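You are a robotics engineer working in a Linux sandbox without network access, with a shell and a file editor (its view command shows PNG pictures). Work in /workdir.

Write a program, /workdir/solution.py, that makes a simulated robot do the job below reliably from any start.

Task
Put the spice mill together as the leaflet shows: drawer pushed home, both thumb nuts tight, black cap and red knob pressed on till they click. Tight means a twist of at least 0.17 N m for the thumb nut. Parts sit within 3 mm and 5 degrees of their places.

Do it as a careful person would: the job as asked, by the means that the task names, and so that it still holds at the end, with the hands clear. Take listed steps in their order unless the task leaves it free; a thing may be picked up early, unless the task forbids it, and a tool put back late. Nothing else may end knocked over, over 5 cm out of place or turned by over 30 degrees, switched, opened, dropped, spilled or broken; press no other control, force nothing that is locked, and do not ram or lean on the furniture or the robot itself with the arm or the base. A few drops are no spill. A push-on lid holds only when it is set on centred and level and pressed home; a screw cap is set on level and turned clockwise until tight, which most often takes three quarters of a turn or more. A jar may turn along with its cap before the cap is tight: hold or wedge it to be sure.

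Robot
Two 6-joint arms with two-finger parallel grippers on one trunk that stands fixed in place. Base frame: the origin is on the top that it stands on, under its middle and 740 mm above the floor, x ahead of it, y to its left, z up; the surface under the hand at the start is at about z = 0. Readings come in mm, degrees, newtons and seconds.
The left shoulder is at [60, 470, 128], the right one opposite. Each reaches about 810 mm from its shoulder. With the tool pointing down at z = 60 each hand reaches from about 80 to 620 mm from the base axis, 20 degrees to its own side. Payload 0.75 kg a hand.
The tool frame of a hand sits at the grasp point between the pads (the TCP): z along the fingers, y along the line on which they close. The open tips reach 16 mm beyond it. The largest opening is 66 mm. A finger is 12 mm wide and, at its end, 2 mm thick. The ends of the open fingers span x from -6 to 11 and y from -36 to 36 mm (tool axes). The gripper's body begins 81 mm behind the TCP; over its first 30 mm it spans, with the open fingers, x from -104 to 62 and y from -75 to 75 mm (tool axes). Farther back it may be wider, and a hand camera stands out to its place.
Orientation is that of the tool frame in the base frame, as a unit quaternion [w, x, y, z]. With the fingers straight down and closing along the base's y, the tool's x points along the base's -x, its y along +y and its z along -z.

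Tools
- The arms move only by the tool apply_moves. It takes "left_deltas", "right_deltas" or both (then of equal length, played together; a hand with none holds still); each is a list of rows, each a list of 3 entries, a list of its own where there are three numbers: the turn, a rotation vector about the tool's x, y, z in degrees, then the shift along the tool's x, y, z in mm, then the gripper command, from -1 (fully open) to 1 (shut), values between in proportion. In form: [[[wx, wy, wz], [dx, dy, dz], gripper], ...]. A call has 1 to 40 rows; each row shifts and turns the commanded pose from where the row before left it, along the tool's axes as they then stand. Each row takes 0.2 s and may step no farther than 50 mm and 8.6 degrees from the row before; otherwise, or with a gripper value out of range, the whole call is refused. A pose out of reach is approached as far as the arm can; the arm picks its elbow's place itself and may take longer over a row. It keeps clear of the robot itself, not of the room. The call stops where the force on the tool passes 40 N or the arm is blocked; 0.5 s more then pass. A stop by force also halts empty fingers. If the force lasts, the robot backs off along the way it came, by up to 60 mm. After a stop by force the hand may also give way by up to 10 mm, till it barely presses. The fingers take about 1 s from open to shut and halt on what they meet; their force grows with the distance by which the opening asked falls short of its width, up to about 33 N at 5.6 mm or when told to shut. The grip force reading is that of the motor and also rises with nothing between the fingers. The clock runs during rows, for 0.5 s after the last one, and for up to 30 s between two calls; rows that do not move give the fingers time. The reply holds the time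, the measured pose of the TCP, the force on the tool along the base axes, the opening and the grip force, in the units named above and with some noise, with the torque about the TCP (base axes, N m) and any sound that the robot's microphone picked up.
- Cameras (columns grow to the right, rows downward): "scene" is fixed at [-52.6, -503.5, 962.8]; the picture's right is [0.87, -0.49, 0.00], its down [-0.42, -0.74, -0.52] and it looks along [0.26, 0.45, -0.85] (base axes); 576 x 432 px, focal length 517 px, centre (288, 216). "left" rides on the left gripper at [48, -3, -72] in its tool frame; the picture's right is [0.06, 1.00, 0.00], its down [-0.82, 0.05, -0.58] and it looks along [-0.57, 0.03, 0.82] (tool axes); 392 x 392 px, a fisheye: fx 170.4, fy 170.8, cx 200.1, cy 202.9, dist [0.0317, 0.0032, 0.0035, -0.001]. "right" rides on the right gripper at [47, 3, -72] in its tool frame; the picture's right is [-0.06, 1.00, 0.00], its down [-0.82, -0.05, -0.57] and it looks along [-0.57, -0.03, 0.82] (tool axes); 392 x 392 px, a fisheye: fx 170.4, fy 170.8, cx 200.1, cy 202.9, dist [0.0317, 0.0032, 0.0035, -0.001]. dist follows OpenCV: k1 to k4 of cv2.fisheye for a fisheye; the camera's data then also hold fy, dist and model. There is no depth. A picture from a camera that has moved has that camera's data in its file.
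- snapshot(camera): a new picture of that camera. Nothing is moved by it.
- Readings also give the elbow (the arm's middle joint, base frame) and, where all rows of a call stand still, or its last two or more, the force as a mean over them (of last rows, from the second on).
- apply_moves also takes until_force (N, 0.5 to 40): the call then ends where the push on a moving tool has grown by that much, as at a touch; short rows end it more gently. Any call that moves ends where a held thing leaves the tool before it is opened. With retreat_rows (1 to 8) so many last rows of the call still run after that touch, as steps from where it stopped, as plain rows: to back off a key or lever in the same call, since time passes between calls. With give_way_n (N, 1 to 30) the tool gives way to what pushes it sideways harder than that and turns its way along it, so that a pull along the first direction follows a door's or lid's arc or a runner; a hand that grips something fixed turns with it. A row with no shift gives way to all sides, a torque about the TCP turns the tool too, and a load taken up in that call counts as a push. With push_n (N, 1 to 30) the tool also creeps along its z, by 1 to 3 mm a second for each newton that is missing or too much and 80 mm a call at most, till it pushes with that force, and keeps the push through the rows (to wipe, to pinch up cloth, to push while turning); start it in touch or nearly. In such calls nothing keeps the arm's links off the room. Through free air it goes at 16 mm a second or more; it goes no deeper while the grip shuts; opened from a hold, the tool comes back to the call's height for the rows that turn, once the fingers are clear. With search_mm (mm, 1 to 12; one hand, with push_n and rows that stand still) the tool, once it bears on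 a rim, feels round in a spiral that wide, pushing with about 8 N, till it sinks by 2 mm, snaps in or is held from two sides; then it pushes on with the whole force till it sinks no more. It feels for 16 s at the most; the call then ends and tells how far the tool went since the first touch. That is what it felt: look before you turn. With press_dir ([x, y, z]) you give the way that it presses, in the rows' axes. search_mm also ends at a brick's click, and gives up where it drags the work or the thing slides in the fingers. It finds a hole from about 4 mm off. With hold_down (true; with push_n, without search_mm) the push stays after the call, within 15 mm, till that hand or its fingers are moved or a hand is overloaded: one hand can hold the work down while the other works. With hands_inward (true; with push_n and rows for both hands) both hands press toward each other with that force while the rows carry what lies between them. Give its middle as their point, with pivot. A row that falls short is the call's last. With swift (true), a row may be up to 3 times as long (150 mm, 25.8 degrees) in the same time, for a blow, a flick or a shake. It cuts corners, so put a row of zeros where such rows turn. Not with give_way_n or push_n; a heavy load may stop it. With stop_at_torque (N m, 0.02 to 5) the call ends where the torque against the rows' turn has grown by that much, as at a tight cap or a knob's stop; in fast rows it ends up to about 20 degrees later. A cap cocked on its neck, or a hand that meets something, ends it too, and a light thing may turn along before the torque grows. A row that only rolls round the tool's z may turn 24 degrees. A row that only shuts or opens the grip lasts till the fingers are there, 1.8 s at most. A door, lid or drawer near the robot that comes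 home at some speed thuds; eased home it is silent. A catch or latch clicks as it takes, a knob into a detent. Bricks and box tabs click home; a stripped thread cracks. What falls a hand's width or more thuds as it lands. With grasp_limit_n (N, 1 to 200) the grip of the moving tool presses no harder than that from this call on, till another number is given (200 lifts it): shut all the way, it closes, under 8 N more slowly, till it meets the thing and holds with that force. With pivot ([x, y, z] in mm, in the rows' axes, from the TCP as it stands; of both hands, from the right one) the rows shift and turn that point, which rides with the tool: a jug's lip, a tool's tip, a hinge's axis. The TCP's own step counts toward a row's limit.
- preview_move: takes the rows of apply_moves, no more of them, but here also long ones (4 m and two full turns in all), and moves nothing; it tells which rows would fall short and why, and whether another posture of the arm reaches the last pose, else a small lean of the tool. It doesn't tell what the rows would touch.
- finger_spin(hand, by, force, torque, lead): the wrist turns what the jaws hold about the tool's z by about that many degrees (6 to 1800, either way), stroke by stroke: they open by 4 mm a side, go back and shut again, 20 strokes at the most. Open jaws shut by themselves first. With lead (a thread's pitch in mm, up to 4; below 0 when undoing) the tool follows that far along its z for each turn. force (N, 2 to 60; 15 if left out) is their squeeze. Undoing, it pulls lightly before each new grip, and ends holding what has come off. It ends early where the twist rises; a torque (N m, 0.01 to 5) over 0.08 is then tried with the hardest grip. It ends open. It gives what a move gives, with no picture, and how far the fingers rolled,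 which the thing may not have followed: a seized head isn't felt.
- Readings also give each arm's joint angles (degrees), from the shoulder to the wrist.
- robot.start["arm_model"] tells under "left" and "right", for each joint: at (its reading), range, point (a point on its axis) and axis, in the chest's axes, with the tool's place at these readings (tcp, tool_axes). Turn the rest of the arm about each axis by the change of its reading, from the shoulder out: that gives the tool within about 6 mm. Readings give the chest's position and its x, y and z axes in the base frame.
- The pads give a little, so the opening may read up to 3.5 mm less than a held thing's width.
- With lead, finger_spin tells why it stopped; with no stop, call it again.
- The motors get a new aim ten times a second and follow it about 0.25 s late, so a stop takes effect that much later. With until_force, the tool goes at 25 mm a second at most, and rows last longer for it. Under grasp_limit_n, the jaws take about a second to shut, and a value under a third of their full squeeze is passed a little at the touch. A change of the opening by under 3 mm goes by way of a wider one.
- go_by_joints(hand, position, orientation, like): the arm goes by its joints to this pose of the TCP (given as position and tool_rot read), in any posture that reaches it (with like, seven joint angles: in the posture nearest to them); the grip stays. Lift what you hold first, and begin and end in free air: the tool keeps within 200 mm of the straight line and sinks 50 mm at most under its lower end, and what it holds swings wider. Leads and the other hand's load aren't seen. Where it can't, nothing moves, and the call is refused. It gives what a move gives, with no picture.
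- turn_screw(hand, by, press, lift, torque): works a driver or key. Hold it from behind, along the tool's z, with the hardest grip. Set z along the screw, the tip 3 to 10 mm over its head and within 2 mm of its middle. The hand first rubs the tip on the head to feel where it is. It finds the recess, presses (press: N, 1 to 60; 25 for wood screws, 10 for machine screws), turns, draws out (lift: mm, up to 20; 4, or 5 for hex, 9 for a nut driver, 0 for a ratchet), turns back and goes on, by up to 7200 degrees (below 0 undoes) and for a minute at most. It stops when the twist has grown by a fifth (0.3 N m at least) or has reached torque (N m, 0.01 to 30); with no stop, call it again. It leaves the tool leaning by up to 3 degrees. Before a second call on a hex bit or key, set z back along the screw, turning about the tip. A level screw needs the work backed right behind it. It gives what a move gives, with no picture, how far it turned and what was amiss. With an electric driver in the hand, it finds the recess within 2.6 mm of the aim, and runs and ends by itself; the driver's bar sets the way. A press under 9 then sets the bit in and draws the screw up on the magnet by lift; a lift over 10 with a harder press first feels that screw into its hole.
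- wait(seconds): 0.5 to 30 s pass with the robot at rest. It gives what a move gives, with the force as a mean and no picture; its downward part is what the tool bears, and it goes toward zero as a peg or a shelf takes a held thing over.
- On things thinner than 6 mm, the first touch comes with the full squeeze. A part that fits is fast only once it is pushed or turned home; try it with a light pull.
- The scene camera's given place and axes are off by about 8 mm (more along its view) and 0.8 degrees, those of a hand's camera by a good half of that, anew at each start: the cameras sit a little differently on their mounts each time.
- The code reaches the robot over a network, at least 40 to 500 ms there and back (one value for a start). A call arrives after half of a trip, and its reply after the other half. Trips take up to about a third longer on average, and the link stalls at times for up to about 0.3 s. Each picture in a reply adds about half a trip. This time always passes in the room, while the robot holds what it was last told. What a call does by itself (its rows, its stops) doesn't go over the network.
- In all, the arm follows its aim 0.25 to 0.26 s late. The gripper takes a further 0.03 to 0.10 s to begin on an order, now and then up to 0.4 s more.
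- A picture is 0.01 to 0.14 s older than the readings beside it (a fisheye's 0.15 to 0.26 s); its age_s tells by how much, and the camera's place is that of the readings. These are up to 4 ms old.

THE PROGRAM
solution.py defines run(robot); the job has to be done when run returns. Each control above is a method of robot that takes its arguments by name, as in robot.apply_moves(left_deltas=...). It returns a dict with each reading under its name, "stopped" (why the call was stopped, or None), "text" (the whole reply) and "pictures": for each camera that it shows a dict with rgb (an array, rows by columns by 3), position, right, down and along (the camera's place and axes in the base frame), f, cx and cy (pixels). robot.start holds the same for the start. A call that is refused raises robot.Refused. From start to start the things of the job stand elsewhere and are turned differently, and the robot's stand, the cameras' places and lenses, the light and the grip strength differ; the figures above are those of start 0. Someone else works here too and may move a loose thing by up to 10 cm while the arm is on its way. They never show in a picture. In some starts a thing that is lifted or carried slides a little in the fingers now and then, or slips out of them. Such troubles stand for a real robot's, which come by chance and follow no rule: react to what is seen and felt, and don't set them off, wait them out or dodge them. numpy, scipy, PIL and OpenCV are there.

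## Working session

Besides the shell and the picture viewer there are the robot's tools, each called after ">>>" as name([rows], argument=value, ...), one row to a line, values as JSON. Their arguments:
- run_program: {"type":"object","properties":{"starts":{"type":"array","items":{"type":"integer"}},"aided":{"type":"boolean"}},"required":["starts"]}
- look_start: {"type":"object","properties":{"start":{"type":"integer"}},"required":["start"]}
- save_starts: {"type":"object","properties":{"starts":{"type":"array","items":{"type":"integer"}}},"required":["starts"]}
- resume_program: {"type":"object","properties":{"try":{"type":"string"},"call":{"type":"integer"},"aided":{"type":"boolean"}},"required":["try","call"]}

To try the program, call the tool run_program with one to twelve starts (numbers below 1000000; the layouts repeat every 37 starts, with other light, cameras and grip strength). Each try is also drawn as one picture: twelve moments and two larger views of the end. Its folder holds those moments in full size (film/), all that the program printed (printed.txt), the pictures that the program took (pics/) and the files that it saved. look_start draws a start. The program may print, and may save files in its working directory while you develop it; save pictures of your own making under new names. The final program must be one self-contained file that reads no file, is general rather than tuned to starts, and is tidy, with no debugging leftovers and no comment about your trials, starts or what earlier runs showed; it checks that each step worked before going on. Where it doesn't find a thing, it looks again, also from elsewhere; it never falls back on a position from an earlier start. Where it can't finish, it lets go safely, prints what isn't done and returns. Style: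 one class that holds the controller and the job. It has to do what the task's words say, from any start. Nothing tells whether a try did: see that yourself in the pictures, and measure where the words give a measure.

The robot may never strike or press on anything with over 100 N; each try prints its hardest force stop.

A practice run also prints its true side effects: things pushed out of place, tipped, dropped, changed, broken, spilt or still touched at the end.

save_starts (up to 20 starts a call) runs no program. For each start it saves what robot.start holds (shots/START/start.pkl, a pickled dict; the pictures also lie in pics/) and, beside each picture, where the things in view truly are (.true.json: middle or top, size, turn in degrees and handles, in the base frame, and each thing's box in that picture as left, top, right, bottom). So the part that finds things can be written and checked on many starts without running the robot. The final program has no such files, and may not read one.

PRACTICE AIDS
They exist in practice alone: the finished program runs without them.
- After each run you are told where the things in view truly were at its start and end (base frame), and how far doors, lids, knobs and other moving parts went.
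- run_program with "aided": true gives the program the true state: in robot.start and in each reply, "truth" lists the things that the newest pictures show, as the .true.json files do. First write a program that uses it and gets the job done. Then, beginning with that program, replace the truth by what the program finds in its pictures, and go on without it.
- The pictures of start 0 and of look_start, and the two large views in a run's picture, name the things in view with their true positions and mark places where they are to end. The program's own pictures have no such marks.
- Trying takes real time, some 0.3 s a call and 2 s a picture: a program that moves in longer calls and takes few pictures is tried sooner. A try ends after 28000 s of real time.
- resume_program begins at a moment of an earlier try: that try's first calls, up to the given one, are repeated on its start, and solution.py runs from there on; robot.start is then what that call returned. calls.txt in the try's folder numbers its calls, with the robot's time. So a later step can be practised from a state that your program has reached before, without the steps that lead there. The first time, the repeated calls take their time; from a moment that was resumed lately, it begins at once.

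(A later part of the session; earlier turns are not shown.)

```bash
cd /workdir && cat src/b_shape.py src/d_vis.py src/e_hand.py; cat n.sh t_rec.py
```

```text
# ---------------------------------------------------------------- shapes

def box(x, y, z, cut=False, edges=True, mouth=Z):
    """A block; one that is cut out of the solids before it is open toward mouth."""
    low, high = np.array([x, y, z], float).T
    return Record(kind='box', low=low, high=high, cut=cut, edges=edges, beyond=30 * cut * mouth)


def lathe(profile, at=(0, 0), cut=False, edges=True, axis=2):
    """A solid of revolution from (height, radius) pairs; it runs along z, or along y."""
    frame = shift(at[0], at[1]) if axis == 2 else shift(at[0], 0, at[1]) @ turn(-90 * X)
    return Record(kind='lathe', profile=np.array(profile, float), frame=frame, cut=cut,
                  edges=edges)


def rod(radius, low, high, **more):
    return lathe([(low, radius), (high, radius)], **more)


def depth_in(solid, points):
    """About how far the points lie inside a solid; below zero outside."""
    if solid.kind == 'box':
        d = np.minimum(points - (solid.low + np.minimum(solid.beyond, 0)),
                       solid.high + np.maximum(solid.beyond, 0) - points)
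        return np.minimum(np.minimum(d[..., 0], d[..., 1]), d[..., 2])
    local = apply(inv(solid.frame), points)
    heights, radii = solid.profile.T
    z = local[..., 2]
    across = np.interp(z, heights, radii) - np.hypot(local[..., 0], local[..., 1])
    return np.minimum(across, np.minimum(z - heights[0], heights[-1] + 30 * solid.cut - z))


def depth_in_shape(form, points):
    depth = np.full(points.shape[:-1], -1e3)
    for solid in form.solids:
        inside = depth_in(solid, points)
        if solid.cut:
            depth = np.minimum(depth, -inside - 0.01)
        else:
            depth = np.maximum(depth, inside)
    return depth


def shape(solids, spacing=5.0, probes=30):
    """Samples the creases of the solids, and notes the cones whose outline depends on the view."""
    points, tangents, cones, corners = [], [], [], []
    for solid in solids:
        if solid.kind == 'box':
            ends = (solid.low, solid.high)
            corners += ends
            for a in range(3 * solid.edges):
                b, c = (a + 1) % 3, (a + 2) % 3
                count = int(round((solid.high[a] - solid.low[a]) / spacing))
                for i, j in ((0, 0), (0, 1), (1, 0), (1, 1)):
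                    line = np.zeros((count, 3))
                    line[:, a] = np.interp(np.arange(count) + 0.5, (0, count),
                                           (solid.low[a], solid.high[a]))
                    line[:, b], line[:, c] = ends[i][b], ends[j][c]
                    points.append(line)
                    tangents.append(np.tile(np.eye(3)[a], (count, 1)))
            continue
        profile, widest = solid.profile, solid.profile[:, 1].max()
        corners += list(apply(solid.frame, [(-widest, -widest, profile[0, 0]),
                                            (widest, widest, profile[-1, 0])]))
        if not solid.edges:
            continue
        slopes = np.arctan2(*np.diff(profile, axis=0).T[::-1])
        bends = np.abs(np.diff(np.r_[np.pi / 2, slopes, -np.pi / 2]))
        for (z, r), bend in zip(profile, bends):
            if bend > np.radians(32) and r > 1:
                a = np.linspace(0, 2 * np.pi, max(10, int(2 * np.pi * r / spacing)), False)
                ring = np.c_[r * np.cos(a), r * np.sin(a), np.full(len(a), z)]
                points.append(apply(solid.frame, ring))
                tangents.append(np.c_[-np.sin(a), np.cos(a), 0 * a] @ solid.frame[:3, :3].T)
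        for (z0, r0), (z1, r1) in zip(profile, profile[1:]):
            if not solid.cut and z1 - z0 > 0.5:
                count = max(1, int(round(np.hypot(z1 - z0, r1 - r0) / spacing * 1.5)))
                along = (np.arange(count) + 0.5) / count
                cones.append((solid.frame, z0 + along * (z1 - z0), r0 + along * (r1 - r0),
                              (r1 - r0) / (z1 - z0)))
    low, high = np.min(corners, axis=0), np.max(corners, axis=0)
    form = Record(solids=solids, cones=cones, low=low, high=high, middle=(low + high) / 2,
                  reach=norm(high - low) / 2, spacing=spacing,
                  probes=np.linspace(0, 1, probes) ** 1.4)
    points = np.vstack(points or [np.zeros((0, 3))])
    tangents = np.vstack(tangents or [np.zeros((0, 3))])
    keep = np.abs(depth_in_shape(form, points)) < 0.1
    form.points, form.tangents = points[keep], tangents[keep]
    cloud = np.random.default_rng(0).uniform(low, high, (1500, 3))
    form.core = cloud[np.argsort(-depth_in_shape(form, cloud))[:60]]
    return form


def wire(points, tangents, middle=(0, 0, 0)):
    """A shape that is nothing but these runs of edge points."""
    return Record(points=np.vstack(points), tangents=np.vstack(tangents), cones=[], solids=[],
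                  low=np.zeros(3), high=np.zeros(3), middle=np.array(middle, float))


def edges_seen_from(form, eye):
    """Crease and outline points with their tangents; the eye is given in the shape's frame."""
    points, tangents = [form.points], [form.tangents]
    for frame, z, r, slope in form.cones:
        e = apply(inv(frame), eye)
        cosine = (r[0] + slope * (e[2] - z[0])) / max(np.hypot(e[0], e[1]), 1e-6)
        if abs(cosine) < 1:
            for side in (-1, 1):
                a = np.arctan2(e[1], e[0]) + side * np.arccos(cosine)
                out = np.array([np.cos(a), np.sin(a), 0.0])
                points.append(apply(frame, r[:, None] * out + z[:, None] * Z))
                tangents.append(np.tile(frame[:3, :3] @ unit(slope * out + Z), (len(z), 1)))
    return np.vstack(points), np.vstack(tangents)


def hidden_by(form, points, eye):
    """Which points the shape hides from the eye; all in the shape's frame."""
    way = eye - points
    length = norm(way, axis=1)
    way = way / length[:, None]
    safe = np.where(np.abs(way) < 1e-9, 1e-9, way)
    a, b = (form.low - points) / safe, (form.high - points) / safe
    first = np.maximum(np.minimum(a, b).max(1), 0.4)
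    last = np.minimum(np.maximum(a, b).min(1), length)
    hidden = np.zeros(len(points), bool)
    through = np.flatnonzero(last > first)
    if len(through):
        t = first[through, None] + (last - first)[through, None] * form.probes
        samples = points[through, None] + t[..., None] * way[through, None]
        hidden[through] = (depth_in_shape(form, samples) > 0.15).any(1)
    return hidden


# ---------------------------------------------------------------- pictures

def lens_of(picture):
    k = np.asarray(picture.get('dist', np.zeros(4)), float)
    return Record(focal=np.array([picture['f'], picture.get('fy', picture['f'])]), k=k,
                  centre=np.array([picture['cx'], picture['cy']]),
                  fisheye=picture.get('model') == 'fisheye')


def bent(lens, theta):
    if not lens.fisheye:
        return np.tan(np.minimum(theta, 1.5))
    k, t = lens.k, theta * theta
    return theta * (1 + t * (k[0] + t * (k[1] + t * (k[2] + t * k[3]))))


def project(lens, points):
    """Pixels of points given in the camera's frame."""
    r = np.hypot(points[..., 0], points[..., 1]) + 1e-9
    scale = bent(lens, np.minimum(np.arctan2(r, points[..., 2]), 1.7)) / r
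    return points[..., :2] * scale[..., None] * lens.focal + lens.centre


def rays(lens, pixels):
    """Unit directions of pixels in the camera's frame."""
    flat = (np.asarray(pixels, float) - lens.centre) / lens.focal
    r = norm(flat, axis=-1, keepdims=True) + 1e-9
    table = np.linspace(0, 1.5, 600)
    theta = np.interp(r, bent(lens, table), table)
    return np.concatenate([flat / r * np.sin(theta), np.cos(theta)], -1)


def sample(image, pixels):
    """Bilinear values of an image at an array of pixels; zero outside."""
    flat = pixels.reshape(-1, 2).astype(np.float32)
    count = len(flat)
    flat = np.vstack([flat, np.zeros((-count % 512 or 512, 2), np.float32)])
    values = cv2.remap(image, flat.reshape(-1, 512, 2), None, cv2.INTER_LINEAR)
    values = values.reshape(len(flat), -1)[:count]
    return values.reshape(pixels.shape[:-1] + image.shape[2:])


def prepare(picture):
    """A view: a picture's colours and gradients, with its lens."""
    rgb = picture['rgb'].astype(np.float32) / 255
    lab = cv2.cvtColor(rgb, cv2.COLOR_RGB2Lab)
    soft = cv2.GaussianBlur(lab, (0, 0), 0.6)
    gx = cv2.Scharr(soft, cv2.CV_32F, 1, 0) / 32
    gy = cv2.Scharr(soft, cv2.CV_32F, 0, 1) / 32
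    tensor = np.dstack([(gx * gx - gy * gy).sum(2), 2 * (gx * gy).sum(2),
                        (gx * gx + gy * gy).sum(2)])
    lens = lens_of(picture)
    rows, columns = np.indices(lab.shape[:2])
    radius = np.hypot(columns - lens.centre[0], rows - lens.centre[1])
    free = (radius < 192 if lens.fisheye else radius >= 0).astype(np.float32)
    return Record(rgb=rgb, gx=gx, gy=gy, tensor=tensor, lens=lens, free=free, fields={})


def edge_field(view, blur):
    """Edge direction, as a doubled angle, weighted by how clear the edge is."""
    if blur not in view.fields:
        field = view.tensor[..., :2] / (view.tensor[..., 2:] + 4.0) * view.free[..., None]
        view.fields[blur] = cv2.GaussianBlur(field, (0, 0), blur) if blur else field
    return view.fields[blur]


def visible_edges(view, form, place, covers=(), most=None):
    """Edge points and tangents of a shape at a place in the camera's frame that show there."""
    eye = inv(place)[:3, 3]
    points, tangents = edges_seen_from(form, eye)
    if most:
        keep = slice(None, None, 1 + len(points) // most)
    else:
        keep = sample(view.free, project(view.lens, apply(place, points))) > 0.9
    points, tangents = points[keep], tangents[keep]
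    keep = ~hidden_by(form, points, eye)
    for other, other_place in covers:
        back = inv(other_place)
        keep[keep] = ~hidden_by(other, apply(back @ place, points[keep]), back[:3, 3])
    return points[keep], tangents[keep]


def image_normals(lens, points, tangents):
    """Pixels and edge normals for points and tangents in the camera's frame, and how much
    of the tangent's length shows."""
    pixels = project(lens, points)
    along = project(lens, points + 0.1 * tangents) - pixels
    length = norm(along, axis=-1)
    shown = length * norm(points, axis=-1) / (0.1 * lens.focal[0])
    along = along / np.maximum(length, 1e-9)[..., None]
    return pixels, np.stack([along[..., 1], -along[..., 0]], -1), np.minimum(shown, 1)


def edge_support(view, pixels, normals, blur):
    """From -1 to 1: whether the picture has an edge there that runs the same way."""
    field = sample(edge_field(view, blur), pixels)
    nx, ny = normals[..., 0], normals[..., 1]
    return field[..., 0] * (nx * nx - ny * ny) + field[..., 1] * 2 * nx * ny


def outline_scores(view, form, places, blur, covers=()):
    """For a stack of like places in the camera's frame: the edges' support, and their count."""
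    points, tangents = visible_edges(view, form, places[0], covers, 120)
    _, normals, shown = image_normals(view.lens, apply(places[0], points),
                                      tangents @ places[0][:3, :3].T)
    pixels = project(view.lens, apply(places, points).astype(np.float32))
    return (edge_support(view, pixels, normals, blur) @ shown, sample(view.free, pixels) @ shown)


def edge_peaks(view, pixels, normals, reach):
    """Offsets and strengths of the edges that cross each normal within reach."""
    offsets = np.arange(-np.ceil(reach), np.ceil(reach) + 0.1, 0.5)
    at = pixels[:, None] + offsets[:, None] * normals[:, None]
    gx, gy = sample(view.gx, at), sample(view.gy, at)
    nx, ny = normals[:, 0, None, None], normals[:, 1, None, None]
    across = ((gx * nx + gy * ny) ** 2).sum(2)
    along = ((gx * ny - gy * nx) ** 2).sum(2)
    size = np.sqrt(across)
    before, here, after = size[:, :-2], size[:, 1:-1], size[:, 2:]
    where = offsets[1:-1] + 0.25 * (after - before) / np.maximum(2 * here - before - after, 1e-6)
    clear = np.maximum(across - 3 * along, 0) / (across + 3.0) * (size / (size + 6.0)) ** 0.5
    peak = (here > before) & (here >= after)
    return np.where(peak, where, 0), clear[:, 1:-1] * peak * sample(view.free, at)[:, 1:-1]


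def evidence(view, form, place, covers=()):
    """How much of a shape's outline the picture bears out, by length and in every direction."""
    points, tangents = visible_edges(view, form, place, covers)
    if len(points) < 10:
        return 0.0
    pixels, normals, shown = image_normals(view.lens, apply(place, points),
                                           tangents @ place[:3, :3].T)
    where, strength = edge_peaks(view, pixels, normals, 3)
    support = (strength * np.exp(-0.5 * (where / 0.9) ** 2)).max(1)
    scale = view.lens.focal[0] / norm(apply(place, form.middle))
    step = form.spacing * scale
    apart = pixels[:, None] - pixels
    crowd = np.exp(-0.5 * (((apart * normals).sum(2) / 1.2) ** 2 + (norm(apart, axis=2) / step) ** 2))
    length = 2.5 * step / crowd.sum(1) * np.minimum(1, 2 * shown)
    spread = (normals.T * length) @ normals + 1e-6 * np.eye(2)
    weakest = np.linalg.eigvals(np.linalg.solve(spread, (normals.T * length * support) @ normals))
    return float(length @ (support - 0.12) / (3.2 * scale * (form.high - form.low).sum())
                 + 0.4 * weakest.real.min())


def fit_edges(items, layout, sigma, reaches=(4, 3, 2, 1.5, 1.2), start=None):
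    """Finds the numbers x for which the models' edges best lie on those in the pictures.

    items are (view, shape, covers); layout(x) gives each item's place in its camera's
    frame, covers are (shape, place) in the same frame, and sigma is the spread of x round zero.
    """
    sigma = np.asarray(sigma, float)
    x = np.zeros(len(sigma)) if start is None else np.array(start, float)
    prior = np.diag(sigma ** -2.0)
    steps = np.diag(np.minimum(sigma, 1.0) * 0.02)
    edges, information, support, counts = None, prior, [], []
    for stage, reach in enumerate(reaches):
        places = layout(x)
        if stage % 2 == 0:
            edges = [visible_edges(view, form, place, covers)
                     for (view, form, covers), place in zip(items, places)]
        moved = [layout(x + step) for step in steps]
        slopes, wheres, strengths, counts = [], [], [], []
        for i, ((view, _, _), (points, tangents)) in enumerate(zip(items, edges)):
            inside = apply(places[i], points)
            pixels, normals, shown = image_normals(view.lens, inside,
                                                   tangents @ places[i][:3, :3].T)
            others = np.array([apply(m[i], points) for m in moved])
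            slopes.append(((project(view.lens, others) - pixels) * normals).sum(2).T
                          / np.diag(steps))
            where, strength = edge_peaks(view, pixels, normals, 1.5 * reach + 1)
            wheres.append(where)
            strengths.append(strength * np.minimum(1, 1.5 * shown)[:, None])
            counts.append(len(points))
        slope, where, strength = np.vstack(slopes), np.vstack(wheres), np.vstack(strengths)
        change = np.zeros(len(x))
        for width in reach * np.array([1.0, 0.8, 0.65, 0.5, 0.5]):
            miss = where - (slope @ change)[:, None]
            liking = strength * np.exp(-0.5 * (miss / width) ** 2)
            support = liking.max(1, initial=0)
            sharp = liking ** 3
            target = (sharp * where).sum(1) / (sharp.sum(1) + 1e-12)
            weight = support / max(0.6, width) ** 2
            information = (slope.T * weight) @ slope + prior
            change = np.linalg.solve(information, slope.T @ (weight * target) - prior @ x)
        x = x + change
    parts = np.split(support, np.cumsum(counts)[:-1])
    return Record(x=x, score=float(support.sum() / (len(support) + 5)), information=information,
                  scores=[float(p.sum() / (len(p) + 5)) for p in parts], counts=counts,
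                  oddness=float(x @ prior @ x))


# ---------------------------------------------------------------- the hand

TIP = 16.0
PAD_X, PAD_Z = 3.5, 10.0
FINGER_LINES = (((8.5, 0, 16), (-1.1, 0, 16), 6), ((-1.1, 0, 16), (-24, 6.33, -47.1), 24),
                ((8.5, 2.28, 16), (16.74, 18.87, -24.1), 16))
FINGER_CORNERS = np.array([(8.5, 0, 16), (-1.1, 0, 16), (8.5, 2.3, 16), (-27, 6.5, -56),
                           (-20, 8, -80), (20, 23, -36), (30, 24, -45), (33, 24, -55),
                           (30, 5, -47), (20, 26, -80)])


def finger_edges(width):
    """The fingers' outline as the hand camera sees it, in the tool's frame."""
    points, tangents = [], []
    for side in (-1, 1):
        for a, b, count in FINGER_LINES:
            a, b = ((np.array(p) + Y * width / 2) * (1, side, 1) for p in (a, b))
            along = (np.arange(count)[:, None] + 0.7) / (count + 0.4)
            points.append(a + along * (b - a))
            tangents.append(np.tile(unit(b - a), (count, 1)))
    return wire(points, tangents)


def mask_fingers(view, mount, width):
    """Marks the fingers and the gripper's body as not free in a hand camera's view."""
    taken = np.zeros(view.free.shape, np.uint8)
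    along = np.linspace(0, 1, 8)[:, None, None, None]
    for side in (-1, 1):
        corners = (FINGER_CORNERS + Y * width / 2) * (1, side, 1)
        filled = (corners[:, None] * along + corners[None] * (1 - along)).reshape(-1, 3)
        pixels = project(view.lens, apply(inv(mount), filled))
        cv2.fillConvexPoly(taken, cv2.convexHull(np.round(pixels).astype(np.int32)), 1)
    taken[335:] = 1
    view.free = view.free * (cv2.dilate(taken, np.ones((5, 5), np.uint8)) == 0)
    view.fields = {}


def find_mount(views, nominal):
    """The camera's true seat on the hand, from views that show the fingers."""
    forms = [finger_edges(view.width) for view in views]
    offsets = np.stack(np.meshgrid(*[np.arange(-13, 14, 1.0)] * 3), -1).reshape(-1, 3)
    score = -0.0002 * (offsets ** 2).sum(1)
    for view, form in zip(views, forms):
        pixels, normals, _ = image_normals(view.lens,
                                           apply(inv(nominal), form.points - offsets[:, None]),
                                           (form.tangents @ nominal[:3, :3])[None])
        score = score + edge_support(view, pixels, normals, 1.0).mean(1)
    found = fit_edges([(view, form, ()) for view, form in zip(views, forms)],
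                      lambda x: [inv(nudge(nominal, x))] * len(views),
                      (12, 12, 12, 1, 1, 1), (2, 1.5, 1.2, 1.2),
                      np.r_[offsets[score.argmax()], 0, 0, 0])
    return nudge(nominal, found.x), found.score


def hand_balls(width):
    """Balls (x, y, z, radius) that fill the hand, in the tool's frame."""
    balls = []
    for z in (14.5, 11, 7, 2, -4, -11, -18, -25, -34, -45, -58, -70):
        back = min(TIP - z, 66)
        radius = min(1.15 + 0.157 * back, 10)
        low, high = -1.1 - 0.363 * back + radius, 8.5 + 0.2 * back - radius
        if -40 < z < 0:
            balls += [(x, side * (width / 2 + 0.1 * back + 2 * radius - 2), z, 2)
                      for x in (low - radius + 2, high + radius - 2) for side in (-1, 1)]
        high += 9 * (z < -40)
        for x in np.linspace(low, high, 2 + int((high - low) / radius / 1.6)):
            balls += [(x, side * (width / 2 + 0.1 * back + radius), z, radius) for side in (-1, 1)]
    balls += [(x, y, -92, 15) for x in (-20, 0, 20) for y in np.linspace(-62, 62, 8)]
    balls += [(x, y, -76, 10) for x in (-14, 14) for y in np.linspace(-60, 60, 7)]
    balls += [(52, 0, -78, 13), (38, 0, -88, 10), (-80, 0, -128, 30), (-50, 0, -130, 22),
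              (0, 0, -125, 34), (0, 0, -160, 36), (0, 0, -200, 40)]
    balls = np.array(balls, float)
    balls[:, 3] += 0.04 * np.maximum(-balls[:, 2], 0)
    return balls
#!/bin/bash
# n.sh RUN [start] : notes without noise
cat /workdir/runs/$(printf %03d ${1%%.*})_start${2:-*}/notes.txt | grep -v '  reach' | sed -E 's/\| (left|right) joints allow[^/]*//; s/ \/ stopped in row.*//; s/; the commanded pose.*got//; s/; the commanded pose is now the measured one//; s/the force on the tool changed by as much as was asked/FORCE/; s/STOP None//; s/apply_moves //; s/, .press_dir.: \[[^]]*\]//; s/stopped in row ([0-9]+) \((left|right) hand\)/r\1/; s/  +/ /g' | grep -vE "^ call [0-9]+ \{[^}]*\} *$" | cut -c1-${W:-210}
"""t_rec.py RUN.START... : replays recognise on the logged confirm pairs"""
from off import *
import re
def pairs(run):
    r,s=run.split('.'); name=f'{int(r):03d}_start{s}'; m=restored(name,'0',run)
    m.fixtures.setdefault('other work',Record(form=OTHER_WORK,place=shift(y=m.fixtures['works board'].place[1,3])))
    for line in open(f'runs/{name}/notes.txt'):
        g=re.match(r'\d+ p(\d+) \d+s (.*) second ([-0-9.]+) @\[([^]]*)\]',line)
        if not g: continue
        i=int(g[1]); part=[p for p in m.parts if p.name==g[2]][0]; vs=[logged_view(m,k) for k in(i-1,i)]; c=np.array(g[4].split(),float)
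        l=vs[1].l; key=[k for k,v in FORMS.items() if v is part.form][0]
        cands=[l['camera']@p for k,p in l.get('shapes',[]) if k==key]
        ts=[t for t in l['truth'] if t['name']==TRUE[part.name] and norm(c-t['centre'])<35]
        if not cands or not ts: continue
        place=min(cands,key=lambda p:norm(apply(p,part.form.middle)-c))
        mills=[l['camera']@p for k,p in l['shapes'] if k=='MILL']
        if mills: m.fixtures['mill'].place=mills[0]
        yield m,i,part,vs,place,ts[0]
if __name__=='__main__':
  for run in sys.argv[2:]:
    for m,i,part,vs,place,t in pairs(run):
        if not re.search(sys.argv[1],part.name): continue
        fits=[m.polish(vs,part,p) for p in [place]+[place@f for f in part.flips]]
        print(run,i,part.name,'T',t['tilt'],' '.join('| %.2f t%.0f y%.0f dz%.0f'%(a,tilt_of(p),wrap(heading(p[:3,0])-t['yaw'],part.period or 1),apply(p,part.form.middle)[2]-t['centre'][2]) for a,p in fits))
```

>>> run_program(starts=[0,1,3,6,10,9], aided=true)

```text
start 0: the program ran to its end; ended at 2450 s after 1593 calls; force stops 0; side effects: sm spindle was dropped, not set down; sm hopper was dropped, not set down; sm crank was dropped, not set down; sm burr was dropped, not set down; sm bridge was dropped, not set down; picture: runs/036_start0/film.png
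truly, at the start (base frame, mm): spice mill body middle [285.0, 80.0, 74.0], turned -90.0 degrees; mill drawer middle [398.0, 452.0, 35.0], turned -89.0 degrees; ring burr middle [203.0, 471.0, 30.0], turned 139.0 degrees; burr spindle middle [365.0, 300.0, 67.0], turned -90.0 degrees; copper hopper middle [393.0, 205.0, 23.0], turned -131.0 degrees; mill bridge middle [305.0, 413.0, 29.0], turned -90.0 degrees; spacer collar middle [334.0, -34.0, 9.0], turned -78.0 degrees; mill crank middle [187.0, -205.0, 21.0], turned 46.0 degrees; thumb nut middle [148.0, 27.0, 7.0], turned -177.0 degrees; thumb nut middle [210.0, -335.0, 7.0], turned -109.0 degrees; spindle cap middle [381.0, -36.0, 8.0], turned -38.0 degrees; crank knob middle [415.0, -173.0, 18.0], turned -148.0 degrees; spice mill leaflet middle [557.0, 169.0, 133.0], turned -91.0 degrees; mill works board middle [290.0, 370.0, 12.0], turned -90.0 degrees; mill crank board middle [266.0, -180.0, 5.0], turned -98.0 degrees
truly, at the end (base frame, mm): spice mill body middle [285.0, 80.0, 74.0], turned -90.0 degrees; mill drawer middle [437.0, 339.0, 29.0], turned 89.0 degrees; ring burr middle [310.0, 80.0, 86.0], turned -2.0 degrees; burr spindle middle [317.0, 77.0, 103.0], turned -40.0 degrees; copper hopper middle [127.0, -150.0, 23.0], turned -81.0 degrees; mill bridge middle [349.0, 173.0, 11.0], turned -28.0 degrees; spacer collar middle [427.0, -346.0, 9.0], turned -161.0 degrees; mill crank middle [127.0, 282.0, 11.0], turned 75.0 degrees; thumb nut middle [127.0, -18.0, 7.0], turned -17.0 degrees; thumb nut middle [158.0, 213.0, 7.0], turned 52.0 degrees; spindle cap middle [344.0, 13.0, 23.0], turned -124.0 degrees; crank knob middle [131.0, -322.0, 11.0], turned -62.0 degrees; mill works board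 middle [290.0, 370.0, 12.0], turned -90.0 degrees; shipping label middle [195.0, 670.0, 75.0], turned -90.0 degrees; label feeder middle [221.0, 670.0, 38.0], turned -90.0 degrees; mill crank board middle [266.0, -180.0, 5.0], turned -98.0 degrees

start 1: the program ran to its end; ended at 4402 s after 2618 calls; force stops 1, the hardest at 40 N; side effects: none; picture: runs/036_start1/film.png
truly, at the start (base frame, mm): spice mill body middle [286.0, 80.0, 74.0], turned 94.0 degrees; mill drawer middle [138.0, 248.0, 26.0], turned -143.0 degrees; ring burr middle [297.0, 216.0, 13.0], turned -125.0 degrees; burr spindle middle [365.0, 300.0, 67.0], turned -90.0 degrees; copper hopper middle [404.0, 440.0, 40.0], turned -131.0 degrees; mill bridge middle [305.0, 413.0, 29.0], turned -90.0 degrees; spacer collar middle [324.0, -323.0, 19.0], turned 37.0 degrees; mill crank middle [407.0, -194.0, 11.0], turned 81.0 degrees; thumb nut middle [246.0, -276.0, 17.0], turned -117.0 degrees; thumb nut middle [431.0, -288.0, 7.0], turned -7.0 degrees; spindle cap middle [163.0, -231.0, 8.0], turned 120.0 degrees; crank knob middle [169.0, -151.0, 18.0], turned -22.0 degrees; mill crank board middle [292.0, -225.0, 5.0], turned -90.0 degrees; spice mill leaflet middle [541.0, 92.0, 133.0], turned -85.0 degrees; mill works board middle [290.0, 370.0, 12.0], turned -90.0 degrees
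truly, at the end (base frame, mm): spice mill body middle [287.0, 83.0, 74.0], turned 95.0 degrees; mill drawer middle [127.0, 187.0, 18.0], turned -53.0 degrees; ring burr middle [-11.0, 70.0, 13.0], turned -9.0 degrees; burr spindle middle [233.0, 49.0, 87.0], turned 107.0 degrees; copper hopper middle [140.0, 116.0, 27.0], turned 170.0 degrees; mill bridge middle [285.0, 80.0, 85.0], turned 100.0 degrees; spacer collar middle [226.0, -56.0, 9.0], turned -148.0 degrees; mill crank middle [338.0, 49.0, 26.0], turned 100.0 degrees; thumb nut middle [229.0, 208.0, 7.0], turned -113.0 degrees; thumb nut middle [300.0, 108.0, 90.0], turned 132.0 degrees; spindle cap middle [297.0, -1.0, 8.0], turned 0.0 degrees; crank knob middle [127.0, 11.0, 18.0], turned 34.0 degrees; mill works board middle [290.0, 370.0, 12.0], turned -90.0 degrees; label feeder middle [221.0, 670.0, 38.0], turned -90.0 degrees; mill crank board middle [293.0, -227.0, 5.0], turned -91.0 degrees

start 3: the program ran to its end; ended at 2878 s after 1868 calls; force stops 0; side effects: sm hopper was dropped, not set down; sm burr was dropped, not set down; sm bridge was dropped, not set down; sm crank was dropped, not set down; picture: runs/036_start3/film.png
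truly, at the start (base frame, mm): spice mill body middle [335.0, 35.0, 74.0], turned 151.0 degrees; mill drawer middle [205.0, 299.0, 35.0], turned -117.0 degrees; ring burr middle [493.0, 428.0, 13.0], turned -117.0 degrees; burr spindle middle [350.0, 216.0, 67.0], turned -95.0 degrees; copper hopper middle [228.0, 449.0, 23.0], turned -2.0 degrees; mill bridge middle [300.0, 334.0, 29.0], turned -95.0 degrees; spacer collar middle [180.0, -135.0, 9.0], turned -168.0 degrees; mill crank middle [444.0, -324.0, 17.0], turned -22.0 degrees; thumb nut middle [336.0, -221.0, 17.0], turned -152.0 degrees; thumb nut middle [272.0, -390.0, 7.0], turned -161.0 degrees; spindle cap middle [312.0, -133.0, 8.0], turned -166.0 degrees; crank knob middle [200.0, -175.0, 18.0], turned 9.0 degrees; mill crank board middle [340.0, -260.0, 5.0], turned -90.0 degrees; spice mill leaflet middle [595.0, 123.0, 133.0], turned -87.0 degrees; mill works board middle [281.0, 293.0, 12.0], turned -95.0 degrees
truly, at the end (base frame, mm): spice mill body middle [335.0, 35.0, 74.0], turned 151.0 degrees; mill drawer middle [164.0, 107.0, 18.0], turned -90.0 degrees; ring burr middle [319.0, 6.0, 88.0], turned -169.0 degrees; burr spindle middle [346.0, 113.0, 20.0], turned 2.0 degrees; copper hopper middle [128.0, 9.0, 23.0], turned 16.0 degrees; mill bridge middle [350.0, 40.0, 85.0], turned 148.0 degrees; spacer collar middle [319.0, 3.0, 72.0], turned -134.0 degrees; mill crank middle [428.0, -87.0, 11.0], turned 110.0 degrees; thumb nut middle [196.0, -252.0, 7.0], turned 81.0 degrees; thumb nut middle [360.0, -285.0, 17.0], turned 58.0 degrees; spindle cap middle [412.0, -66.0, 13.0], turned -57.0 degrees; crank knob middle [143.0, -34.0, 11.0], turned 28.0 degrees; label feeder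 middle [271.0, 620.0, 38.0], turned -90.0 degrees; mill works board middle [281.0, 293.0, 12.0], turned -95.0 degrees; mill crank board middle [340.0, -260.0, 5.0], turned -90.0 degrees

start 6: the program ran to its end; ended at 3033 s after 1776 calls; force stops 0; side effects: sm hopper on the floor; picture: runs/036_start6/film.png
truly, at the start (base frame, mm): spice mill body middle [268.0, 10.0, 74.0], turned -10.0 degrees; mill drawer middle [304.0, 167.0, 18.0], turned 93.0 degrees; ring burr middle [178.0, 347.0, 13.0], turned -34.0 degrees; burr spindle middle [415.0, 250.0, 67.0], turned -90.0 degrees; copper hopper middle [440.0, 166.0, 23.0], turned -178.0 degrees; mill bridge middle [355.0, 363.0, 29.0], turned -90.0 degrees; spacer collar middle [474.0, -119.0, 9.0], turned 177.0 degrees; mill crank middle [290.0, -194.0, 21.0], turned -103.0 degrees; thumb nut middle [467.0, -199.0, 7.0], turned -145.0 degrees; thumb nut middle [340.0, -420.0, 7.0], turned 24.0 degrees; spindle cap middle [380.0, -111.0, 8.0], turned 80.0 degrees; crank knob middle [433.0, -342.0, 18.0], turned -149.0 degrees; mill crank board middle [314.0, -250.0, 5.0], turned -84.0 degrees; mill works board middle [340.0, 320.0, 12.0], turned -90.0 degrees; spice mill leaflet middle [617.0, 144.0, 133.0], turned -89.0 degrees
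truly, at the end (base frame, mm): spice mill body middle [270.0, 12.0, 74.0], turned -9.0 degrees; mill drawer middle [250.0, -202.0, 39.0], turned -92.0 degrees; ring burr middle [136.0, 30.0, 13.0], turned -90.0 degrees; burr spindle middle [253.0, 181.0, 9.0], turned 47.0 degrees; mill bridge middle [224.0, 162.0, 13.0], turned -128.0 degrees; spacer collar middle [327.0, -278.0, 19.0], turned 159.0 degrees; mill crank middle [427.0, -18.0, 11.0], turned -110.0 degrees; thumb nut middle [129.0, -152.0, 7.0], turned -28.0 degrees; thumb nut middle [427.0, 79.0, 7.0], turned 4.0 degrees; spindle cap middle [345.0, 63.0, 23.0], turned -131.0 degrees; crank knob middle [435.0, -17.0, 15.0], turned 48.0 degrees; mill works board middle [340.0, 320.0, 12.0], turned -90.0 degrees; mill crank board middle [314.0, -249.0, 5.0], turned -84.0 degrees

start 10: the program ran to its end; ended at 2949 s after 1852 calls; force stops 0; side effects: none; picture: runs/036_start10/film.png
truly, at the start (base frame, mm): spice mill body middle [331.0, 18.0, 74.0], turned 179.0 degrees; mill drawer middle [212.0, 182.0, 29.0], turned -158.0 degrees; ring burr middle [206.0, 309.0, 21.0], turned 50.0 degrees; burr spindle middle [415.0, 239.0, 67.0], turned -90.0 degrees; copper hopper middle [337.0, 231.0, 40.0], turned 138.0 degrees; mill bridge middle [354.0, 352.0, 29.0], turned -90.0 degrees; spacer collar middle [465.0, -294.0, 9.0], turned -52.0 degrees; mill crank middle [349.0, -402.0, 11.0], turned 151.0 degrees; thumb nut middle [449.0, -139.0, 7.0], turned 164.0 degrees; thumb nut middle [326.0, -120.0, 12.0], turned -166.0 degrees; spindle cap middle [198.0, 2.0, 8.0], turned 162.0 degrees; crank knob middle [142.0, -246.0, 18.0], turned -70.0 degrees; mill crank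 board middle [319.0, -243.0, 5.0], turned -83.0 degrees; mill works board middle [339.0, 309.0, 12.0], turned -90.0 degrees; spice mill leaflet middle [606.0, 37.0, 133.0], turned -87.0 degrees
truly, at the end (base frame, mm): spice mill body middle [331.0, 18.0, 74.0], turned 179.0 degrees; mill drawer middle [160.0, 112.0, 18.0], turned 90.0 degrees; ring burr middle [333.0, -8.0, 87.0], turned -67.0 degrees; burr spindle middle [134.0, -124.0, 9.0], turned 156.0 degrees; copper hopper middle [128.0, 274.0, 23.0], turned -166.0 degrees; mill bridge middle [386.0, 79.0, 26.0], turned -5.0 degrees; spacer collar middle [197.0, -53.0, 9.0], turned 22.0 degrees; mill crank middle [388.0, -347.0, 11.0], turned -163.0 degrees; thumb nut middle [296.0, -252.0, 17.0], turned 155.0 degrees; thumb nut middle [362.0, -251.0, 17.0], turned -66.0 degrees; spindle cap middle [195.0, -185.0, 8.0], turned 173.0 degrees; crank knob middle [127.0, -21.0, 18.0], turned 8.0 degrees; mill crank board middle [319.0, -243.0, 5.0], turned -84.0 degrees; shipping label middle [245.0, 620.0, 75.0], turned -90.0 degrees; label feeder middle [271.0, 620.0, 38.0], turned -90.0 degrees; mill works board middle [339.0, 309.0, 12.0], turned -90.0 degrees
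truly, parts that move: second window handle turns from 0 (shut) to 90 (open) degrees: 0 at the start, 0 to 0 on the way, 0 at the end

start 9: the program ran to its end; ended at 3192 s after 2174 calls; force stops 2, the hardest at 49 N; side effects: sm bridge was dropped, not set down; sm hopper was dropped, not set down; sm burr was dropped, not set down; sm crank was dropped, not set down; picture: runs/036_start9/film.png
truly, at the start (base frame, mm): spice mill body middle [397.0, 42.0, 74.0], turned -87.0 degrees; mill drawer middle [231.0, 181.0, 35.0], turned -174.0 degrees; ring burr middle [391.0, 472.0, 13.0], turned 1.0 degrees; burr spindle middle [401.0, 230.0, 67.0], turned -87.0 degrees; copper hopper middle [486.0, 340.0, 26.0], turned 100.0 degrees; mill bridge middle [335.0, 339.0, 29.0], turned -87.0 degrees; spacer collar middle [219.0, -366.0, 9.0], turned -164.0 degrees; mill crank middle [354.0, -100.0, 11.0], turned -90.0 degrees; thumb nut middle [192.0, -225.0, 7.0], turned 13.0 degrees; thumb nut middle [448.0, -371.0, 7.0], turned -144.0 degrees; spindle cap middle [210.0, -145.0, 8.0], turned -103.0 degrees; crank knob middle [225.0, -306.0, 18.0], turned 72.0 degrees; spice mill leaflet middle [618.0, 117.0, 133.0], turned -90.0 degrees; mill crank board middle [340.0, -260.0, 5.0], turned -90.0 degrees; mill works board middle [322.0, 296.0, 12.0], turned -87.0 degrees
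truly, at the end (base frame, mm): spice mill body middle [397.0, 42.0, 74.0], turned -87.0 degrees; mill drawer middle [174.0, -25.0, 18.0], turned -134.0 degrees; ring burr middle [511.0, -17.0, 17.0], turned 3.0 degrees; burr spindle middle [136.0, 148.0, 9.0], turned -56.0 degrees; copper hopper middle [339.0, -289.0, 33.0], turned 161.0 degrees; mill bridge middle [135.0, 45.0, 4.0], turned -119.0 degrees; spacer collar middle [135.0, 245.0, 9.0], turned 142.0 degrees; thumb nut middle [91.0, 102.0, 7.0], turned -8.0 degrees; thumb nut middle [116.0, 83.0, 7.0], turned -152.0 degrees; spindle cap middle [202.0, 114.0, 8.0], turned 80.0 degrees; crank knob middle [368.0, -114.0, 18.0], turned 135.0 degrees; mill works board middle [329.0, 296.0, 12.0], turned -86.0 degrees; mill crank board middle [340.0, -261.0, 5.0], turned -90.0 degrees; spice mill leaflet middle [622.0, 118.0, 133.0], turned -89.0 degrees
truly, parts that move: second window handle turns from 0 (shut) to 90 (open) degrees: 0 at the start, 0 to 0 on the way, 0 at the end; brown carton right top flap turns from 90 (shut) to 0 (open) degrees: -0 at the start, -0 to -0 on the way, -0 at the end
```

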